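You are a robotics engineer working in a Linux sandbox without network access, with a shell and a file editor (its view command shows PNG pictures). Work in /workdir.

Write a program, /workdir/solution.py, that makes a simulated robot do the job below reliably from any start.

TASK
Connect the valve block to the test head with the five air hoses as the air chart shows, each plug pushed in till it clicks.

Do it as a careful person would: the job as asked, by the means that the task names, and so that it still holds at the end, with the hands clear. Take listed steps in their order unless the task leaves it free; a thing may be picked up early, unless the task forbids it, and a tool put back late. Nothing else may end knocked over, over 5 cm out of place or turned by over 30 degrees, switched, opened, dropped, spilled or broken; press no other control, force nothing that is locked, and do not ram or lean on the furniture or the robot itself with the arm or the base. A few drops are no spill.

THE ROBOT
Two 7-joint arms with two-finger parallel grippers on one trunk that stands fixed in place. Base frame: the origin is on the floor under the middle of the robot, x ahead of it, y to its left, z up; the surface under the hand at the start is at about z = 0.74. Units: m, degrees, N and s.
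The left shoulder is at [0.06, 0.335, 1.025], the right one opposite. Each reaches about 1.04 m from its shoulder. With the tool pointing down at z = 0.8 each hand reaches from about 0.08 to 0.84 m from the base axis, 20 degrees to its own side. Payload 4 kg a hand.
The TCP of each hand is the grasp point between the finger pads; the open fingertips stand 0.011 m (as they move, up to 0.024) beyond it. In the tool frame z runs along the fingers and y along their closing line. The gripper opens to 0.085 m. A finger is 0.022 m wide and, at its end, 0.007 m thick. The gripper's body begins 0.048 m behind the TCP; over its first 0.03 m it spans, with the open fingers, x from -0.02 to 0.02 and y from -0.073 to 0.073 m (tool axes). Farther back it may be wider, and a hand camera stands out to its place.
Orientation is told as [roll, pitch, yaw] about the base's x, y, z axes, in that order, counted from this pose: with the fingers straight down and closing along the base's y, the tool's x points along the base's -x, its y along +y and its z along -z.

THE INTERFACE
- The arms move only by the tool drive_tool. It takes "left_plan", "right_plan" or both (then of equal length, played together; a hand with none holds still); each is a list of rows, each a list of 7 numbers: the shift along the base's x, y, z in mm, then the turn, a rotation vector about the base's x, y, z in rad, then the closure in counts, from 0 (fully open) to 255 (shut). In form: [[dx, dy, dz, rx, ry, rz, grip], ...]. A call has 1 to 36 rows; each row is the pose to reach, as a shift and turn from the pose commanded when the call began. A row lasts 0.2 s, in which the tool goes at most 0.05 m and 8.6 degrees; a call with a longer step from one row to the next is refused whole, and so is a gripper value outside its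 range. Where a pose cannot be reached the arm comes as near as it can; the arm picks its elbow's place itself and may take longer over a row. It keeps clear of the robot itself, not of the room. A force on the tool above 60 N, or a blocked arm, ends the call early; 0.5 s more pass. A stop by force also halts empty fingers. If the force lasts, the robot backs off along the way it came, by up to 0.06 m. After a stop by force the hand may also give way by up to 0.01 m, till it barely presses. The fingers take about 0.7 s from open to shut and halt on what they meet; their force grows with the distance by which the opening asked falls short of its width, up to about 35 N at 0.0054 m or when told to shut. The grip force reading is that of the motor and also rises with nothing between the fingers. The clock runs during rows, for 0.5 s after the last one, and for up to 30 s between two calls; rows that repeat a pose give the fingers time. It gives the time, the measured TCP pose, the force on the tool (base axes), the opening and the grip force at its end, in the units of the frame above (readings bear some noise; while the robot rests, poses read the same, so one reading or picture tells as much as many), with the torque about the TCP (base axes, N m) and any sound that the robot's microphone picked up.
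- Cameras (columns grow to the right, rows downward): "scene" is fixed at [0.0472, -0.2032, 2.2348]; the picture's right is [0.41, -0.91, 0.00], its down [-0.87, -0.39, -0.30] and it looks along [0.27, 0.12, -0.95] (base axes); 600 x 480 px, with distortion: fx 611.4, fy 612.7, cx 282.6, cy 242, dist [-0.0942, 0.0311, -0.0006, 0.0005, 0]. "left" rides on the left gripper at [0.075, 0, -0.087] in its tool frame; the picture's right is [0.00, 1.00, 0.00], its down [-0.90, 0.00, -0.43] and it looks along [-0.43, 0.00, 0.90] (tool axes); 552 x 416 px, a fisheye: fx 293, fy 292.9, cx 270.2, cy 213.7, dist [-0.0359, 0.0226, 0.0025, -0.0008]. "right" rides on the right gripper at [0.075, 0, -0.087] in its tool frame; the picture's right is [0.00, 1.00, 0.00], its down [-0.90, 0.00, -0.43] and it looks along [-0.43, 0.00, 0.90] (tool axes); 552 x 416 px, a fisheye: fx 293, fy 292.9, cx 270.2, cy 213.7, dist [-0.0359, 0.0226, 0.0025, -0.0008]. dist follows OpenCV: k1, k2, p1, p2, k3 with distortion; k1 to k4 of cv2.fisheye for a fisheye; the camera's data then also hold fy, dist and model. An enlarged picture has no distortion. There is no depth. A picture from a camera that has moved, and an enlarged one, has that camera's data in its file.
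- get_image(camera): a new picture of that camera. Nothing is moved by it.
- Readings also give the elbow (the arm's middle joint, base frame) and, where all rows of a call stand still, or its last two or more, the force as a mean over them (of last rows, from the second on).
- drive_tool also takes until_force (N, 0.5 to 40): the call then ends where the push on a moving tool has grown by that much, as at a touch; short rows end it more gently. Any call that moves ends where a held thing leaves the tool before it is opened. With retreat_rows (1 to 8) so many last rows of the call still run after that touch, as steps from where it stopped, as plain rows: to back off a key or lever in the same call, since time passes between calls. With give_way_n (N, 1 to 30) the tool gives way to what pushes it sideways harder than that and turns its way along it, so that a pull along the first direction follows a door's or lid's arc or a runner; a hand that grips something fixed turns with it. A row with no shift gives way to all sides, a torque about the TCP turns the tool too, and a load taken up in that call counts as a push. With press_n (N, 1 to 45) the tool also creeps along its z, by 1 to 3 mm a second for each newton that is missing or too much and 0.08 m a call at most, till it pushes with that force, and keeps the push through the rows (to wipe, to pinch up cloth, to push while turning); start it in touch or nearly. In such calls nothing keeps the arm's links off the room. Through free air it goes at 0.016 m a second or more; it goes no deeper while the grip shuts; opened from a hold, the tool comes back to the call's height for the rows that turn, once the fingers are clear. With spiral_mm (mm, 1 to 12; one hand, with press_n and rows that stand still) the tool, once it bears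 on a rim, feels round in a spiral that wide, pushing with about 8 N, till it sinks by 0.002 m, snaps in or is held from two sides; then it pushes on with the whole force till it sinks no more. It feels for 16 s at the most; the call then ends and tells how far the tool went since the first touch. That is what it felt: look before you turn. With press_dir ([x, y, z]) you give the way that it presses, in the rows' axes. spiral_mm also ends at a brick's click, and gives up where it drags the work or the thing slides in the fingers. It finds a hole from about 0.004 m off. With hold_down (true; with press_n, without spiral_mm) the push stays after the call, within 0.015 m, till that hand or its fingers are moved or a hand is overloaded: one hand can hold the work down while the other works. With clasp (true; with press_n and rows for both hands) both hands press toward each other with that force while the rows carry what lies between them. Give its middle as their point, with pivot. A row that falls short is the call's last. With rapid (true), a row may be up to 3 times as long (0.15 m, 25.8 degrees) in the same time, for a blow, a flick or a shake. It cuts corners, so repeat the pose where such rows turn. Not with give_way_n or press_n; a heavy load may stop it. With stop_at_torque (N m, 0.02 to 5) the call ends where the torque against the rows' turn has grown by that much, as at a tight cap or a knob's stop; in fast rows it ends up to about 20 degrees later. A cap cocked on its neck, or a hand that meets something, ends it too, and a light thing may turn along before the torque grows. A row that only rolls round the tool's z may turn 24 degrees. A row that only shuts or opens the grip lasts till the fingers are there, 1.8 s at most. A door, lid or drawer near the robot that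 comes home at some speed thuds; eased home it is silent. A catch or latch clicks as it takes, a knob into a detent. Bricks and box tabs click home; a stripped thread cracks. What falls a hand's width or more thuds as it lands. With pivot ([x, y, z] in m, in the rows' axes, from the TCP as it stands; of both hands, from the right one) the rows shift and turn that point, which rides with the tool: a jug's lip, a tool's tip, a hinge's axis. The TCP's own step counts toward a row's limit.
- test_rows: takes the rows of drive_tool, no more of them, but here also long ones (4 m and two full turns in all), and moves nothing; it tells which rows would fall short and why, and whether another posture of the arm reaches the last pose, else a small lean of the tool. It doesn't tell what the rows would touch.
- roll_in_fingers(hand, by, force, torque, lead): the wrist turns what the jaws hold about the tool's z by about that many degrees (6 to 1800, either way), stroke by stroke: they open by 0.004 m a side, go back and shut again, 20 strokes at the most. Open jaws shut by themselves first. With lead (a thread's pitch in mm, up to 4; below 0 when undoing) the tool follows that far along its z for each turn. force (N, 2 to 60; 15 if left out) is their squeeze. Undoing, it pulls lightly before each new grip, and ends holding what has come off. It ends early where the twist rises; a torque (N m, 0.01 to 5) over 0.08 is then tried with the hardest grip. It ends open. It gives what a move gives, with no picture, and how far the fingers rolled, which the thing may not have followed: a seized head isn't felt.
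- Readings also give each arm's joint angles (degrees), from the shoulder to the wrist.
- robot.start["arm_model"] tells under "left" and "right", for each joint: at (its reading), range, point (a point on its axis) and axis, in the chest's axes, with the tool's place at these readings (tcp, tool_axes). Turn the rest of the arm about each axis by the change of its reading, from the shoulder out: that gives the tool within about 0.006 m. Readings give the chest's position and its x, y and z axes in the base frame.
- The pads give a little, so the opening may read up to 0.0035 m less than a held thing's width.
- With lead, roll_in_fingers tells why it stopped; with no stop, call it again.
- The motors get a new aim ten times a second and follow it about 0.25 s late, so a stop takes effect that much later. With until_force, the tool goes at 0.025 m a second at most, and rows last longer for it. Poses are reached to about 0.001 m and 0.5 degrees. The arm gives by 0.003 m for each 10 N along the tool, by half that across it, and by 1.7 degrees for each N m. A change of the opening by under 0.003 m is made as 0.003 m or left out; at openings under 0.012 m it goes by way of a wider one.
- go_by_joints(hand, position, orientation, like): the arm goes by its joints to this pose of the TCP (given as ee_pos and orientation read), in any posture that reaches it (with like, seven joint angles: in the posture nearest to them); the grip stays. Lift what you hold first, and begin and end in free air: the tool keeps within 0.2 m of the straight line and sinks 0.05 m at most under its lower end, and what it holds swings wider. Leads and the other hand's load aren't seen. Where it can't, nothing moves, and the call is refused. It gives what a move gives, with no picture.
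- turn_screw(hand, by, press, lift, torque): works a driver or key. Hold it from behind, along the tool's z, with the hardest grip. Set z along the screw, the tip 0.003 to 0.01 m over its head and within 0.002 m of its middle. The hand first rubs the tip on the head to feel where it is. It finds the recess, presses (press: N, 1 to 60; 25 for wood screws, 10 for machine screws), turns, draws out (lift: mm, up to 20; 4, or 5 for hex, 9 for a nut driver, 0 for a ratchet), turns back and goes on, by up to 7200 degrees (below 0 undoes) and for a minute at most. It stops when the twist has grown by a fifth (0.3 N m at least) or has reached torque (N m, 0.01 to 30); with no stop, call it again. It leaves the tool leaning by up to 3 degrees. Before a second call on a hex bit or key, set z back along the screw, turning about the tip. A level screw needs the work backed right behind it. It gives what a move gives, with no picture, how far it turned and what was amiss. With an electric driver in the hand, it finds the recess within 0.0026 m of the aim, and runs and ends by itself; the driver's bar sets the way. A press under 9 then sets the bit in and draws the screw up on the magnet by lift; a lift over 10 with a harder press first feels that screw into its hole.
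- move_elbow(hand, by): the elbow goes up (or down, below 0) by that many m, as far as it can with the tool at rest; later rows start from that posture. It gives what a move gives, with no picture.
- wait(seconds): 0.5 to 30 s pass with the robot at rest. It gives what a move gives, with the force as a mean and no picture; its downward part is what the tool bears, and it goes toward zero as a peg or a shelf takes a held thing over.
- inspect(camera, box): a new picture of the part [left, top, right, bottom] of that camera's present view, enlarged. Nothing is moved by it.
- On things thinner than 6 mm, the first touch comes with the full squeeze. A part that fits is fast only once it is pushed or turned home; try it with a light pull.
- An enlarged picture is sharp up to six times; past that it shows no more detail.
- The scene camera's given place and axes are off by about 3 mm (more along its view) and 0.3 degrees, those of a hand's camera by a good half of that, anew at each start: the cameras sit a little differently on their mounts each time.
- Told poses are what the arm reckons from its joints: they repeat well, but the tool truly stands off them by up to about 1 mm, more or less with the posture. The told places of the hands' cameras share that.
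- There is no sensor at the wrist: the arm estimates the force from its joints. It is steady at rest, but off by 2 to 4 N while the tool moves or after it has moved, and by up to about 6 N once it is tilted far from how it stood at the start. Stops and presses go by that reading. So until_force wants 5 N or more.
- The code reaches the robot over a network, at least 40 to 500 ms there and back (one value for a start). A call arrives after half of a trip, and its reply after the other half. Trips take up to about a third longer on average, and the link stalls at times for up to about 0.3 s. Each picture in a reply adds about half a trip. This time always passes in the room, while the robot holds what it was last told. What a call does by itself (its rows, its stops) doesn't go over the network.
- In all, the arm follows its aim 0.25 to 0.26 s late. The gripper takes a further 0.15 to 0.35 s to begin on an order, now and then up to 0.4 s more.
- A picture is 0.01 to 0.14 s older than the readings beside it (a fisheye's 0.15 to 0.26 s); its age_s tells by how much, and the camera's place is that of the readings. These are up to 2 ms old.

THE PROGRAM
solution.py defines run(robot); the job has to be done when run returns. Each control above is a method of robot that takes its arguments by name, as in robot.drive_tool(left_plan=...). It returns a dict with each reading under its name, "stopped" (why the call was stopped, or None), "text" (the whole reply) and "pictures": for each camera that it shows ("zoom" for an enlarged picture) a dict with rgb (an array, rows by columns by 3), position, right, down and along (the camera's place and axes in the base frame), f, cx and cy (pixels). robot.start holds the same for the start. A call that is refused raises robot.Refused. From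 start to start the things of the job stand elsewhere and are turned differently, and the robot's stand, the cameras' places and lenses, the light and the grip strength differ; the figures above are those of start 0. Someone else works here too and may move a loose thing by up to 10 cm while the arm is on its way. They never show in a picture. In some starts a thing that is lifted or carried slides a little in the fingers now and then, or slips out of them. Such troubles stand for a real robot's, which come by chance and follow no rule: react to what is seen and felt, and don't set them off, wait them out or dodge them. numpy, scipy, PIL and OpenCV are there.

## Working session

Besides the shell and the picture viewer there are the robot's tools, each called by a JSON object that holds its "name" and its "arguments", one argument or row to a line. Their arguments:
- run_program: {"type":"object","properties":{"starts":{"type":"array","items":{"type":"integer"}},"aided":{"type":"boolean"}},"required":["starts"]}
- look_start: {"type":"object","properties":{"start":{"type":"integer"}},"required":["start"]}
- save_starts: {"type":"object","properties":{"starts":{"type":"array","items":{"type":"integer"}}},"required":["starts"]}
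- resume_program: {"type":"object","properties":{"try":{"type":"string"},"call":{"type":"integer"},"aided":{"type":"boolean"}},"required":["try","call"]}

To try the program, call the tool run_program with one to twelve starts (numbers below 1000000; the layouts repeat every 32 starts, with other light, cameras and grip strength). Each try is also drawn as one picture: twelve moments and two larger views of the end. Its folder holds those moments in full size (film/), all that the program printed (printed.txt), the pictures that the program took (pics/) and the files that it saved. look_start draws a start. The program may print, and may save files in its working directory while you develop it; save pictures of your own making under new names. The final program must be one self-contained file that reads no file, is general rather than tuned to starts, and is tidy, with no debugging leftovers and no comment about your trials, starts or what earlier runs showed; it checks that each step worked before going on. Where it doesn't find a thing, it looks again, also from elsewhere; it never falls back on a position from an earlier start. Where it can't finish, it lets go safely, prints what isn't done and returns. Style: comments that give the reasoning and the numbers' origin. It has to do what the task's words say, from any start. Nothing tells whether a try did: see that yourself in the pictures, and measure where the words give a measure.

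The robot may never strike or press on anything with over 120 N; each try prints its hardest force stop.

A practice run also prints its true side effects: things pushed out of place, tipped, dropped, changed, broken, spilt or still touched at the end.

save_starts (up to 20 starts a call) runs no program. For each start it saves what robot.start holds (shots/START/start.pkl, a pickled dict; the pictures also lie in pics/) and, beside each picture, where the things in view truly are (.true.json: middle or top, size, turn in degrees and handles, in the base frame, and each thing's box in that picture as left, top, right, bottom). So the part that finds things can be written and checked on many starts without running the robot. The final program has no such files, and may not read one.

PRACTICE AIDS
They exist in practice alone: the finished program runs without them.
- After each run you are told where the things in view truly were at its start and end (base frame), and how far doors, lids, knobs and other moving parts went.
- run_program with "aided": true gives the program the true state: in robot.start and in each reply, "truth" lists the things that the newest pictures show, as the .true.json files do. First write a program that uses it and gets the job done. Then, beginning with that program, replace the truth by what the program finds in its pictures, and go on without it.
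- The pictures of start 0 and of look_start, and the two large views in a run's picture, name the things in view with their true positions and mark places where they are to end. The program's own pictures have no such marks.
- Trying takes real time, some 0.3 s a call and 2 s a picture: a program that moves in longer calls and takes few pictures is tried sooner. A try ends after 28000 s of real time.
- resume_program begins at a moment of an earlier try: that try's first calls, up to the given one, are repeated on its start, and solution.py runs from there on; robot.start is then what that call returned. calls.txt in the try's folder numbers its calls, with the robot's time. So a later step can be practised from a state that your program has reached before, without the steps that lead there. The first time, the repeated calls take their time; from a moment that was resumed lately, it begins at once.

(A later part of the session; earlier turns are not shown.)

```bash
cd /workdir && cat src/00_doc.py src/10_core.py src/50_arms.py
```

```text
"""Connects the valve block to the test head with five air hoses, as the air chart shows.

The hand cameras measure the two rows of ports and read the chart. Then, round by round, the bench
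is surveyed and one hose is picked up by its two plugs, one in each hand, and each plug is pushed
in until it clicks. A plug that can't be gripped where it lies is first moved aside. Last, all ten
plugs are looked at to see that they are still home. Lengths are in m and in the base frame.
"""
from collections import Counter, defaultdict, namedtuple
from contextlib import suppress
from itertools import combinations, permutations, product

import cv2
import numpy as np
from scipy import ndimage, optimize, sparse
from scipy.sparse import csgraph
from scipy.spatial.transform import Rotation

HANDS = ("left", "right")
SIDE = {"left": 1.0, "right": -1.0}
UP = np.array([0.0, 0.0, 1.0])

# ---- The robot (m), from its description unless said otherwise ----
BENCH_Z = 0.74                                  # first guess; the ports' height refines it
TOOL_DOWN = np.diag([-1.0, 1.0, -1.0])          # tool axes at orientation [0, 0, 0]
MOUNT = np.array([0.075, 0.0, -0.087])          # hand camera in the tool frame
FINGERTIP = 0.0237                              # beyond the TCP when nearly shut
OPEN, SHUT = 0, 255
SHOULDER = np.array([0.06, 0.335, 1.025])       # the left one
WRIST = 0.31                                    # behind the TCP
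NEAREST = 0.242                                 # the folded elbow keeps the wrist 0.234 from the shoulder
# The grey side strip of an open finger pad, measured in the hand cameras' pictures:
# its plane (tool x), the y of its middle, its width and the z of its rear end.
STRIP_X, STRIP_Y, STRIP_WIDTH, STRIP_REAR = 0.011, 0.04676, 0.0052, -0.026

# ---- The parts (m), measured in close pictures ----
PORT_PITCH = 0.036
PORT_HEIGHT = 0.052                             # bore above the bench
COUPLER_LENGTH, COUPLER_RADIUS = 0.018, 0.011
# Along a plug from its tip: steel nipple, steel hex, coloured sleeve, its taper.
NIPPLE_END, HEX_END, SLEEVE_END, PLUG_END = 0.0128, 0.020, 0.040, 0.0464
NIPPLE_RADIUS, SLEEVE_RADIUS, TAPER_RADIUS, HOSE_RADIUS = 0.0036, 0.0078, 0.0047, 0.003
CHAMFER = 0.0011                                # of the nipple's tip
HOSE_LENGTH = 0.527                             # between the plugs
# The pads (22 mm wide) grip the sleeve alone: on the hex's corners a plug swivels and jams.
GRIP_AT = 0.0335
# Hue of each hose (degrees) once the bench's own colour is divided out; white has none.
HUES = {"red": 0.0, "yellow": 44.0, "green": 123.0, "blue": 219.0}
COLOURS = (*HUES, "white")
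# Boxes round each fixture: inward from, inward to, half width, height (from the middle port).
VALVE_BLOCK = [(COUPLER_LENGTH, 0.074, 0.098, 0.108), (COUPLER_LENGTH - 0.004, 0.06, 0.116, 0.008)]
TEST_HEAD = [(COUPLER_LENGTH, 0.042, 0.098, 0.095), (COUPLER_LENGTH - 0.004, 0.05, 0.116, 0.008),
             (0.05, 0.235, 0.128, 0.02), (0.055, 0.235, 0.118, 0.1), (0.06, 0.235, 0.06, 0.225)]


def unit(v):
    return v / (np.linalg.norm(v, axis=-1, keepdims=True) + 1e-12)


def heading(yaw, pitch=0.0):
    """Unit vector at this yaw and this rise above the level (rad)."""
    return np.array([np.cos(yaw) * np.cos(pitch), np.sin(yaw) * np.cos(pitch), np.sin(pitch)])


def ramp(value, low, high):
    return np.clip((value - low) / (high - low), 0.0, 1.0)


def peak_at(values, places):
    """Place of the highest value, refined by a parabola through its neighbours."""
    i = int(np.argmax(values[1:-1])) + 1
    a, b, c = values[i - 1:i + 2]
    return places[i] + np.clip(0.5 * (a - c) / (a - 2 * b + c - 1e-12), -1, 1) * (places[1] - places[0])


def counts(opening):
    """Gripper value for an opening: 85 mm over 255 counts, linear within 0.3 mm."""
    return int(round(255 * (1 - opening / 0.085)))


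# ======================================================================== cameras

class View:
    """A hand camera's picture with its geometry and the pose of the tool that took it."""

    # Camera axes (right, down, along) in the tool frame: it leans by 25.48 degrees.
    LEAN = np.radians(25.48)
    IN_TOOL = np.array([[0, 1, 0], [-np.cos(LEAN), 0, -np.sin(LEAN)], [-np.sin(LEAN), 0, np.cos(LEAN)]])

    def __init__(self, picture, offset=np.zeros(3), mount=MOUNT, balance=np.ones(3)):
        self.rgb = (picture["rgb"] / balance).astype(np.float32)    # so that the bench looks grey
        self.mount = mount                              # the camera's place in the tool frame
        u, _, vt = np.linalg.svd(np.array([picture[k] for k in ("right", "down", "along")], float))
        self.axes = u @ vt
        self.tool_axes = self.axes.T @ self.IN_TOOL
        self.tcp = np.asarray(picture["position"], float) - self.tool_axes @ MOUNT - offset
        self.position = self.tcp + self.tool_axes @ mount
        self.focal = np.array([picture["f"], picture.get("fy", picture["f"])])
        self.centre = np.array([picture["cx"], picture["cy"]])
        self.fisheye = np.asarray(picture["dist"]) if picture.get("model") == "fisheye" else None

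    def _bend(self, angle):
        return np.polyval(np.r_[self.fisheye[::-1], 1.0], angle * angle)

    def project(self, points):
        c = (np.asarray(points) - self.position) @ self.axes.T
        if self.fisheye is None:
            return c[..., :2] / np.maximum(c[..., 2:], 1e-6) * self.focal + self.centre
        radius = np.hypot(c[..., 0], c[..., 1]) + 1e-12
        angle = np.arctan2(radius, c[..., 2])
        return c[..., :2] * (angle * self._bend(angle) / radius)[..., None] * self.focal + self.centre

    def rays(self, pixels):
        """Unit rays (base frame) through pixels of an enlarged picture."""
        flat = (np.asarray(pixels, float) - self.centre) / self.focal
        return unit(np.concatenate([flat, np.ones_like(flat[..., :1])], -1)) @ self.axes

    def sample(self, points, image=None):
        """The picture (or an image derived from it) at a 2-d array of points; 0 outside."""
        pixels = self.project(points).astype(np.float32)
        return cv2.remap(self.rgb if image is None else image, pixels[..., 0], pixels[..., 1], cv2.INTER_LINEAR)

    def from_tool(self, points):
        return np.asarray(points) @ self.tool_axes.T + self.tcp


def measure_mount(view):
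    """The camera's true place in the tool frame, from a picture of the open fingers; None if unclear.

    The picture is laid on the plane of the pads' grey side strips. A camera that sits
    nearer to that plane than told shows them further apart; the other two errors shift them.
    """
    ys, zs = np.arange(0.029, 0.060, 0.0001), np.arange(-0.036, -0.004, 0.0001)
    # Across a finger: its black inner face, the grey strip, its black back.
    across = np.arange(-0.009, 0.0046, 0.0001)
    pattern = ndimage.gaussian_filter1d((abs(across) < STRIP_WIDTH / 2).astype(np.float32), 4)
    middles, rears = [], []
    for side in (-1, 1):
        z, y = np.meshgrid(zs, side * ys, indexing="ij")
        grey = view.sample(view.from_tool(np.stack([np.full_like(y, STRIP_X), y, z], -1))).mean(2)
        match = cv2.matchTemplate(np.log(grey[zs > -0.019].mean(0) + 5)[None], pattern[None], cv2.TM_CCOEFF_NORMED)[0]
        if match.max() < 0.8:
            return None
        middle = peak_at(match, ys - across[0])
        along = ndimage.gaussian_filter1d(grey[:, abs(ys - middle) < 0.0017].mean(1), 4, order=1)
        middles.append(side * middle)
        rears.append(peak_at(along[zs < -0.018], zs))
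    scale = (middles[1] - middles[0]) / (2 * STRIP_Y)
    mount = [STRIP_X, 0, STRIP_REAR] - ([STRIP_X, np.mean(middles), np.mean(rears)] - view.mount) / scale
    plausible = abs(rears[0] - rears[1]) < 0.002 and np.linalg.norm(mount - MOUNT) < 0.009
    return mount if plausible else None


# ======================================================================== motion

class Pose:
    """A tool pose: TCP, yaw (rad, not wrapped), then pitch and roll in the yawed frame."""

    def __init__(self, position, yaw=0.0, pitch=0.0, roll=0.0):
        self.position = np.array(position, float)
        self.angles = np.array([yaw, pitch, roll], float)

    @property
    def rotation(self):
        return Rotation.from_euler("ZYX", self.angles)

    @property
    def axes(self):
        return self.rotation.as_matrix() @ TOOL_DOWN

    def moved(self, shift):
        return Pose(self.position + shift, *self.angles)

    def at_height(self, z):
        return self.moved((z - self.position[2]) * UP)

    def backed(self, distance):
        """Drawn back along the fingers."""
        return self.moved(self.rotation.apply(distance * UP))

    def toward(self, other, share):
        return Pose(self.position + share * (other.position - self.position),
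                    *(self.angles + share * (other.angles - self.angles)))


class Setback(Exception):
    """A step didn't work out; the hands are freed and the bench is surveyed anew."""


class Arms:
    """Moves the hands by absolute poses and keeps the latest readings."""

    MAX_ROWS = 36

    def __init__(self, robot):
        self.robot = robot
        self.reading = robot.start
        self.grip = {hand: OPEN for hand in HANDS}
        self.clicks = 0
        self.offset, self.mount, self.balance = {}, {}, {}
        for hand in HANDS:
            picture = robot.start["pictures"][hand]
            # Camera places and TCP readings differ by a small fixed shift; work in the TCP's frame.
            self.offset[hand] = View(picture).tcp - self.pose(hand).position
            self.mount[hand], self.balance[hand] = MOUNT, np.ones(3)

    def pose(self, hand):
        rotation = Rotation.from_euler("xyz", self.reading[hand + "_orientation"], degrees=True)
        yaw, pitch, roll = rotation.as_euler("ZYX")
        return Pose(self.reading[hand + "_ee_pos"], self.wrist_yaw(hand, yaw), pitch, roll)

    @staticmethod
    def wrist_yaw(hand, yaw):
        """The yaw as this wrist gets there: it turns 300 degrees outward, but only 30 inward."""
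        return SIDE[hand] * ((SIDE[hand] * yaw + np.pi / 4) % (2 * np.pi) - np.pi / 4)

    def width(self, hand):
        return self.reading[hand + "_width"]

    def ask(self, control, **arguments):
        try:
            reply = getattr(self.robot, control)(**arguments)
        except self.robot.Refused as refusal:
            raise Setback(f"{control} was refused: {refusal}") from refusal
        self.clicks += str(reply.get("heard")).count("snap")
        return reply

    def call(self, control, **arguments):
        self.reading = self.ask(control, **arguments)
        return self.reading

    def rows(self, hand, poses):
        """drive_tool rows for these poses, counted from where the tool is now."""
        now = self.pose(hand)
        return [[*map(float, 1000 * (p.position - now.position)),
                 *map(float, (p.rotation * now.rotation.inv()).as_rotvec()), self.grip[hand]] for p in poses]

    def move(self, paths, step=0.04, **options):
        """Takes each hand through its waypoints (as many for each); raises if it doesn't get there."""
        tracks = {hand: [self.pose(hand)] for hand in paths}
        for leg in zip(*paths.values()):
            starts = [tracks[hand][-1] for hand in paths]
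            count = 1 + int(max(max(np.linalg.norm(b.position - a.position) / step,
                                    np.linalg.norm(b.angles - a.angles) / np.radians(7.5))
                                for a, b in zip(starts, leg)))
            for hand, a, b in zip(paths, starts, leg):
                tracks[hand] += [a.toward(b, k / count) for k in range(1, count + 1)]
        # The last pose is repeated so that readings and pictures show the arm at rest.
        tracks = {hand: track[1:] + track[-1:] for hand, track in tracks.items()}
        total = len(next(iter(tracks.values())))
        self.keep_apart([tracks.get(hand, [self.pose(hand)] * total) for hand in HANDS])
        # A row's turn is a rotation vector, so a call must stay well under half a turn.
        first = 0
        while first < total:
            last = first + 1
            while last < min(total, first + self.MAX_ROWS) and all(
                    abs(track[last].angles[0] - track[first].angles[0]) < 2.5 for track in tracks.values()):
                last += 1
            plans = {hand + "_plan": self.rows(hand, track[first:last]) for hand, track in tracks.items()}
            if self.call("drive_tool", **plans, **options)["stopped"]:
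                raise Setback(self.reading["stopped"])
            first = last
        for hand, track in tracks.items():
            now, goal = self.pose(hand), track[-1]
            if (np.linalg.norm(now.position - goal.position) > 0.008
                    or (now.rotation * goal.rotation.inv()).magnitude() > np.radians(4)):
                raise Setback(f"the {hand} hand fell short of {goal.position.round(3)}")

    def keep_apart(self, tracks):
        """The robot doesn't keep its two grippers off each other, so refuse what brings them together."""
        def gap(poses):
            left, right = (p.position + p.rotation.apply(GRIPPER - FINGERTIP * UP) for p in poses)
            return np.linalg.norm(left[:, None] - right, axis=-1).min()

        allowed = min(0.04, gap([self.pose(hand) for hand in HANDS]) - 0.002)
        if any(gap(poses) < allowed for poses in zip(*tracks)):
            raise Setback("the hands would meet")

    def relax(self, hand):
        """Gives way until the hand no longer presses, so that it stands where it is told to."""
        for _ in range(4):
            force = np.array(self.reading[hand + "_force"])
            if np.linalg.norm(force) < 6:               # readings are off by up to 4 N
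                break
            # Pressing level, the arm stands off its aim by about half a millimetre per newton.
            self.call("drive_tool", **{hand + "_plan": [[*(0.5 * force).tolist(), 0, 0, 0, self.grip[hand]]] * 2})

    def set_grip(self, values):
        self.grip.update(values)
        self.call("drive_tool", **{hand + "_plan": [[0, 0, 0, 0, 0, 0, value]] * 2 for hand, value in values.items()})

    def view(self, hand, picture):
        return View(picture, self.offset[hand], self.mount[hand], self.balance[hand])

    def look(self, hand):
        return self.view(hand, self.ask("get_image", camera=hand)["pictures"][hand])

    def enlarge(self, hand, middle, half):
        """An enlarged picture round that pixel, 'half' pixels to each side if the frame allows."""
        height, width = self.robot.start["pictures"][hand]["rgb"].shape[:2]
        half = np.minimum(half, [width / 2, height / 2])
        middle = np.clip(middle, half, [width, height] - half)
        box = [int(v) for v in (*(middle - half), *(middle + half))]
        return self.view(hand, self.ask("inspect", camera=hand, box=box)["pictures"]["zoom"])

    def look_at(self, hand, point, half):
        pose = self.pose(hand)
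        right, down, along = View.IN_TOOL @ pose.axes.T
        expected = dict(self.robot.start["pictures"][hand], right=right, down=down, along=along,
                        position=pose.position + pose.axes @ MOUNT + self.offset[hand])
        return self.enlarge(hand, self.view(hand, expected).project(point), half)
```

```bash
cd /workdir && sed -n 205,262p src/60_job.py; cat src/35_plug.py; cat dev/resume.py; cat build.sh final.sh
```

```text
    def take(self, colour, poses, opening, ways=None):
        """Lowers the hands into these poses and shuts them. Returns the poses they grip in."""
        arms, on_plug, ways = self.arms, opening == GRIP_OPENING, ways or {}
        arms.grip.update({hand: SHUT if hand in ways else counts(opening) for hand in poses})
        paths, in_a_heap = {}, []
        for hand, pose in poses.items():
            entry = pose.moved(ways.get(hand, 0.0))
            above = entry.backed(self.height(hand, self.TRAVEL) - pose.position[2])
            paths[hand] = [above.at_height(max(arms.pose(hand).position[2], above.position[2])), above,
                           entry.backed(0.06 if hand in ways else 0.025)]
        arms.move(paths, step=0.025)
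        for hand, pose in poses.items():
            if hand in ways:
                # Just above the plug the fingers are below the hanging hoses, and push those aside.
                below = pose.backed(0.017)
                arms.move({hand: [below.moved(ways[hand]), below]}, step=0.005, until_force=10)
                arms.set_grip({hand: counts(opening)})
            try:
                arms.move({hand: [pose]}, step=0.005, until_force=10)
            except Setback:
                # Fingers that stand on one or two other hoses still reach what lies on top of those.
                short = arms.pose(hand).position[2] - pose.position[2]
                if short > 0.015:
                    raise
                if short > 0.002:
                    in_a_heap.append(hand)
                    arms.move({hand: [arms.pose(hand).moved(0.001 * UP)]})
        arms.set_grip({hand: SHUT for hand in poses})
        low, high = (0.0135, 0.0172) if on_plug else (0.0015, 0.008)
        for hand in poses:
            if not low < arms.width(hand) < high:
                raise Setback(f"the {hand} fingers shut on {1000 * arms.width(hand):.1f} mm")
        for hand in in_a_heap:
            if not on_plug and held_colour(arms.look_at(hand, arms.pose(hand).position - 0.015 * UP, 75)) != colour:
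                raise Setback(f"the {hand} fingers shut on another hose than the {colour} one")
        return {hand: arms.pose(hand) for hand in poses}

    def let_go(self, hands):
        """Opens just enough to clear a sleeve and not the neighbours, and rises."""
        self.arms.set_grip({hand: counts(GRIP_OPENING) for hand in hands})
        for hand in hands:
            self.carried.pop(hand, None)
        self.rise(hands)

    def carry(self, paths):
        """Moves what is held, gently enough to stop before a caught hose unlatches a plug (11 N)."""
        try:
            self.arms.move(paths, step=0.02, until_force=8)
        except Setback as trouble:
            self.tugged |= "force" in str(trouble)
            for hand, path in paths.items():
                now = self.arms.pose(hand).position
                self.carried[hand] += path[:int(np.argmin([np.linalg.norm(p.position - now) for p in path]))]
            raise
        for hand, path in paths.items():
            self.carried[hand] += path



# ======================================================================== a plug from close by

def paint(view, colour):
    """How strongly each pixel has this colour. It mixes linearly, so its edges lie true."""
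    rgb = cv2.GaussianBlur(view.rgb, (0, 0), 1.5)
    hue, chroma = hue_and_chroma(rgb, 0.0001)
    strength = chroma * rgb.max(-1)
    if colour == "white":
        # The root lifts the white sleeve's dim sides above their shadow.
        return (10 * np.sqrt(np.maximum(rgb.min(-1) - strength, 0.75 * np.median(rgb)))).astype(np.float32)
    return (strength * ramp(hue_gap(hue, colour), 45, 20)).astype(np.float32)


def plug_points(pose, shape):
    """Points given as (from the tip, leftward, up) on a plug with pose (x, y, z, yaw, pitch)."""
    yaw, pitch = pose[3:]
    axes = np.array([-heading(yaw, pitch), heading(yaw + np.pi / 2), heading(yaw, pitch + np.pi / 2)])
    return pose[:3] + (shape - [GRIP_AT, 0, 0]) @ axes


def sleeve_outline(view, pose, colour):
    """Points of the sleeve (plug frame) on its outline in this picture, and the outward normals."""
    turn = np.linspace(0, 2 * np.pi, 40, endpoint=False)
    shape = np.vstack([np.column_stack([np.full(40, s), r * np.cos(turn), r * np.sin(turn)]) for s, r in
                       ((HEX_END, 0.007), (HEX_END + 0.001, SLEEVE_RADIUS), (SLEEVE_END, SLEEVE_RADIUS),
                        (PLUG_END, TAPER_RADIUS))])
    pixels = view.project(plug_points(pose, shape))
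    ring = cv2.convexHull(pixels.astype(np.float32), returnPoints=False).ravel()
    ring = np.r_[ring, ring[0]]
    run = arc_lengths(pixels[ring])
    at = (np.arange(100) + 0.5) / 100 * run[-1]
    points = np.column_stack([np.interp(at, run, shape[ring, k]) for k in range(3)])
    normals = unit(np.diff(pixels[ring], axis=0))[np.searchsorted(run, at) - 1] @ [[0, -1], [1, 0]]
    normals *= np.sign(np.sum(normals * (view.project(plug_points(pose, points)) - pixels.mean(0))))
    # The colour goes on where the hose leaves the sleeve, and white goes on in the steel hex.
    keep = (points[:, 0] < SLEEVE_END + 0.001) | (abs(points[:, 1]) > HOSE_RADIUS + 0.0003)
    if colour == "white":
        keep &= points[:, 0] > HEX_END + 0.002
    return points[keep], normals[keep]


def fit_plug(views, colour, guess, spread, search):
    """Fits the sleeve's outline to enlarged pictures; the score is the share that lies on edges.

    spread tells how far (x, y, z, yaw, pitch) may be off the guess; search lists rough offsets to try.
    """
    images = [paint(view, colour) for view in views]
    start = np.r_[guess.point, guess.yaw, guess.pitch]
    scales = [view.focal[0] / np.linalg.norm(guess.point - view.position) for view in views]

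    def across(k, pose, outline, steps):
        pixels = views[k].project(plug_points(pose, outline[0]))
        lines = (pixels[:, None] + scales[k] * steps[:, None] * outline[1][:, None]).astype(np.float32)
        return pixels, cv2.remap(images[k], lines[..., 0], lines[..., 1], cv2.INTER_LINEAR, None, cv2.BORDER_REPLICATE)

    outline = sleeve_outline(views[-1], start, colour)
    steps = np.array([-0.003, -0.0015, 0.0015, 0.003])
    pose = max((start + offset for offset in search),
               key=lambda p: (across(-1, p, outline, steps)[1] @ [1, 1, -1, -1]).sum())
    for reach in (0.003, 0.002, 0.001, 0.001):
        steps, edges, total = np.arange(-reach, reach, 0.0001), [], 0
        for k, view in enumerate(views):
            outline = sleeve_outline(view, pose, colour)
            pixels, profiles = across(k, pose, outline, steps)
            fall = -ndimage.gaussian_filter1d(profiles, 2, order=1, mode="nearest")
            # A true edge loses a good part of the sleeve's colour within half a millimetre.
            contrast = np.median(across(k, pose, outline, np.array([-0.003, 0.003]))[1] @ [1, -1])
            found = fall.max(1) > max(0.02 * contrast, 0.4)
            # The sleeve's facets make edges too: take the outermost of the strong ones.
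            strong = (fall > 0.5 * fall.max(1, keepdims=True)) & (fall == ndimage.maximum_filter1d(fall, 5))
            last = np.where(strong, steps, -1).max(1, keepdims=True)
            offsets = np.array([peak_at(line, steps) for line in (fall * (steps > last - 0.00025))[found]])
            points, normals = (part[found] for part in outline)
            edges.append((points, normals, pixels[found] + scales[k] * offsets[:, None] * normals))
            total += len(found)

        def misses(p):
            return np.concatenate([np.sum((view.project(plug_points(p, points)) - pixels) * normals, 1) / scale
                                   for view, scale, (points, normals, pixels) in zip(views, scales, edges)])

        # Edge errors of 0.15 mm are usual, but neighbouring points share theirs; stray edges count less.
        pose = optimize.least_squares(lambda p: np.r_[np.arcsinh(misses(p) / 0.0003), (p - start) / spread], pose,
                                      x_scale=spread).x
    return Plug(pose[:3], *pose[3:], score=np.sum(abs(misses(pose)) < 0.0004) / total)


def grid(*ranges):
    return np.stack(np.meshgrid(*ranges, indexing="ij"), -1).reshape(-1, len(ranges))


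def fit_lying_plug(views, colour, guess):
    """A plug on the bench, or on a hose there, up to 12 mm and 15 degrees off the guess."""
    shifts = np.arange(-0.012, 0.0121, 0.002)
    return fit_plug(views, colour, guess, np.array([0.01, 0.01, 0.0003, 0.3, 0.01]),
                    grid(shifts, shifts, [0.0], np.radians([-15, -7.5, 0, 7.5, 15]), [0.0]))


def fit_seated_plug(view, colour, guess):
    """A plug in a port: it may stand out by up to its nipple's length, and has 2 degrees of play."""
    search = np.outer(np.arange(-NIPPLE_END, 0.002, 0.001), [*guess.axis, 0.0, 0.0])
    return fit_plug([view], colour, guess, np.array([0.01, 0.001, 0.0002, 0.04, 0.01]), search)


def fit_held_plug(view, colour, guess):
    """A plug between the pads, seen from behind with its nipple in front of a coupler.

    The sleeve's width tells its distance, and then its length from rear rim to tip tells its tilt,
    to about a degree. The score is the contrast at its flanks or at its tip, whichever is fainter.
    """
    def ring(from_tip, radius, degrees):
        """Points on both sides of the plug at these angles from its top, and the outward directions."""
        from_tip, radius, turn = (np.tile(v, 2) for v in np.broadcast_arrays(from_tip, radius, np.radians(degrees)))
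        outward = np.column_stack([0 * turn, np.sin(turn) * np.repeat([1, -1], len(turn) // 2), np.cos(turn)])
        return radius[:, None] * outward + np.outer(from_tip - GRIP_AT, [1, 0, 0]), outward

    rgb = cv2.GaussianBlur(view.rgb, (0, 0), 1.2)
    bench = np.median(rgb[:len(rgb) // 6], (0, 1))
    # In the pads' shade a white sleeve is hardly brighter than the bench.
    sleeve = 0.75 * ramp((rgb / bench).min(-1), 0.9, 1.4) if colour == "white" else colour_maps(rgb, bench)[colour] / 2
    taper = np.array([0, 0, 0, 0, 1, 2, 3]) / 6
    # Each image falls outward: the colour against the bench, the sleeve's dark flanks against the
    # pads, the steel against the brass. The twelve-sided sleeve looks 0.2 mm slimmer than a round one.
    edges = [(sleeve, *ring(PLUG_END - taper * (PLUG_END - SLEEVE_END),
                            TAPER_RADIUS + taper * (SLEEVE_RADIUS - TAPER_RADIUS), [135, 127, 120] + [110] * 4)),
             (-np.log(rgb.mean(-1) + 10), *ring(np.linspace(0.027, 0.039, 7), SLEEVE_RADIUS - 0.0002, 90)),
             (-brassiness(rgb), *ring(CHAMFER, NIPPLE_RADIUS, np.linspace(5, 75, 7)))]
    # A pose is counted in these steps: along the plug, aside, away from the camera, yaw and pitch.
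    steps = np.zeros((5, 5))
    steps[:2, :3] = 0.0005 * heading(guess.yaw), 0.0005 * heading(guess.yaw + np.pi / 2)
    steps[2, :3] = 0.002 * unit(guess.point - view.position)
    steps[3:, 3:] = np.diag(np.radians([0.5, 1.5]))

    def poses(offsets):
        return np.r_[guess.point, guess.yaw, guess.pitch] + offsets @ steps

    def contrasts(offsets, reach):
        places, (yaw, pitch) = poses(offsets)[:, None, :3], poses(offsets)[:, 3:].T
        axes = np.array([-heading(yaw, pitch), heading(yaw + np.pi / 2, 0 * yaw),
                         heading(yaw, pitch + np.pi / 2)]).transpose(2, 0, 1)
        sides = [[view.sample(places + (points + side * outward) @ axes, image.astype(np.float32))
                  for side in (-reach, reach)] for image, points, outward in edges]
        return np.array([np.tanh((inner - outer) / 0.6).mean(1) for inner, outer in sides])

    def best_of(offsets, reach):
        fits = np.concatenate([contrasts(part, reach).sum(0) for part in np.array_split(offsets, 8)])
        return offsets[(fits - 0.003 * np.sum((offsets / [8, 1, 2, 3, 8]) ** 2, 1)).argmax()]

    best = best_of(grid(np.arange(-20, 21), [-1, 0, 1], np.arange(-6, 5), [0], np.arange(-12, 25)), 0.0006)
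    for size in (0.5, 0.5, 0.25, 0.25, 0.125):
        best = best_of(best + size * grid(*[np.arange(-2, 3)] * 5), 0.0003)
    pose = poses(best)
    return Plug(pose[:3], *pose[3:], score=contrasts(best[None], 0.0003)[1:].min())


def held_colour(view):
    """The colour of the hose that comes out from between the pads on the camera's side."""
    rgb = cv2.GaussianBlur(view.rgb, (0, 0), 1.2)
    maps = colour_maps(rgb, np.median(rgb[:len(rgb) // 6], (0, 1)))
    line = view.from_tool(grid(np.linspace(0.0, 0.016, 17), [0.0], [FINGERTIP - HOSE_RADIUS - 0.002]))
    return max(COLOURS, key=lambda colour: view.sample(line[None], maps[colour]).mean())
# usage: python dev/resume.py RUN:CALL ... ; builds solution.py that takes up the job state of those runs
exec(open('/workdir/dev/replay.py').read())
import subprocess
S={}
for a in sys.argv[1:]:
    if ':' not in a: continue
    d,i=a.split(':'); P=Past('runs/'+d); j=P.job; i=int(i)
    t=[l[2]['time'] for l in P.L[:i+1] if 'time' in l[2]][-1]
    S[a]=dict(pos=P.L[i][2]['left_ee_pos'],t=t,mount={h:j.arms.mount[h].tolist() for h in HANDS},bal={h:j.arms.balance[h].tolist() for h in HANDS},
      off={h:j.arms.offset[h].tolist() for h in HANDS},rows={h:(w.middle.tolist(),float(w.yaw)) for h,w in j.rows.items()},seated=sorted(P.seated(i)))
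subprocess.run('./build.sh',shell=True)
extra=''.join(open(a).read() for a in sys.argv[1:] if ':' not in a)
open('solution.py','a').write('''
_S=%r
_init=Job.__init__
def __init__(self,robot):
    robot.start=dict(robot.start); robot.start['pictures']={h:robot.get_image(camera=h)['pictures'][h] for h in HANDS}
    _init(self,robot)
    s=min(_S.values(),key=lambda s:abs(s['t']-robot.start['time'])+1000*np.abs(np.subtract(s['pos'],robot.start['left_ee_pos'])).sum())
    a=self.arms
    for h in HANDS: a.mount[h],a.balance[h],a.offset[h]=np.array(s['mount'][h]),np.array(s['bal'][h]),np.array(s['off'][h])
    self.rows={h:Row(np.array(m),y) for h,(m,y) in s['rows'].items()}; self.rows['left'].boxes=VALVE_BLOCK; self.rows['right'].boxes=TEST_HEAD
    self.middle=np.mean([r.middle for r in self.rows.values()],0); self.floor={h:r.middle[2]-PORT_HEIGHT for h,r in self.rows.items()}
    self.chart=%r; self.seated=set(map(tuple,s['seated']))
    _pk.dump((a.mount,a.balance,{h:(w.middle,w.yaw) for h,w in self.rows.items()}),open('setup.pkl','wb'))
Job.__init__=__init__
Job.MAX_ROUNDS=14
'''%(S,CHART)+extra)
print({k:v['seated'] for k,v in S.items()})
#!/bin/sh
cd /workdir; cat src/*.py dev/rec.py > solution.py; python3 -c "exec(open('solution.py').read())"
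#!/bin/sh
cat src/*.py | grep -v '^\s*note(' > solution.py
```

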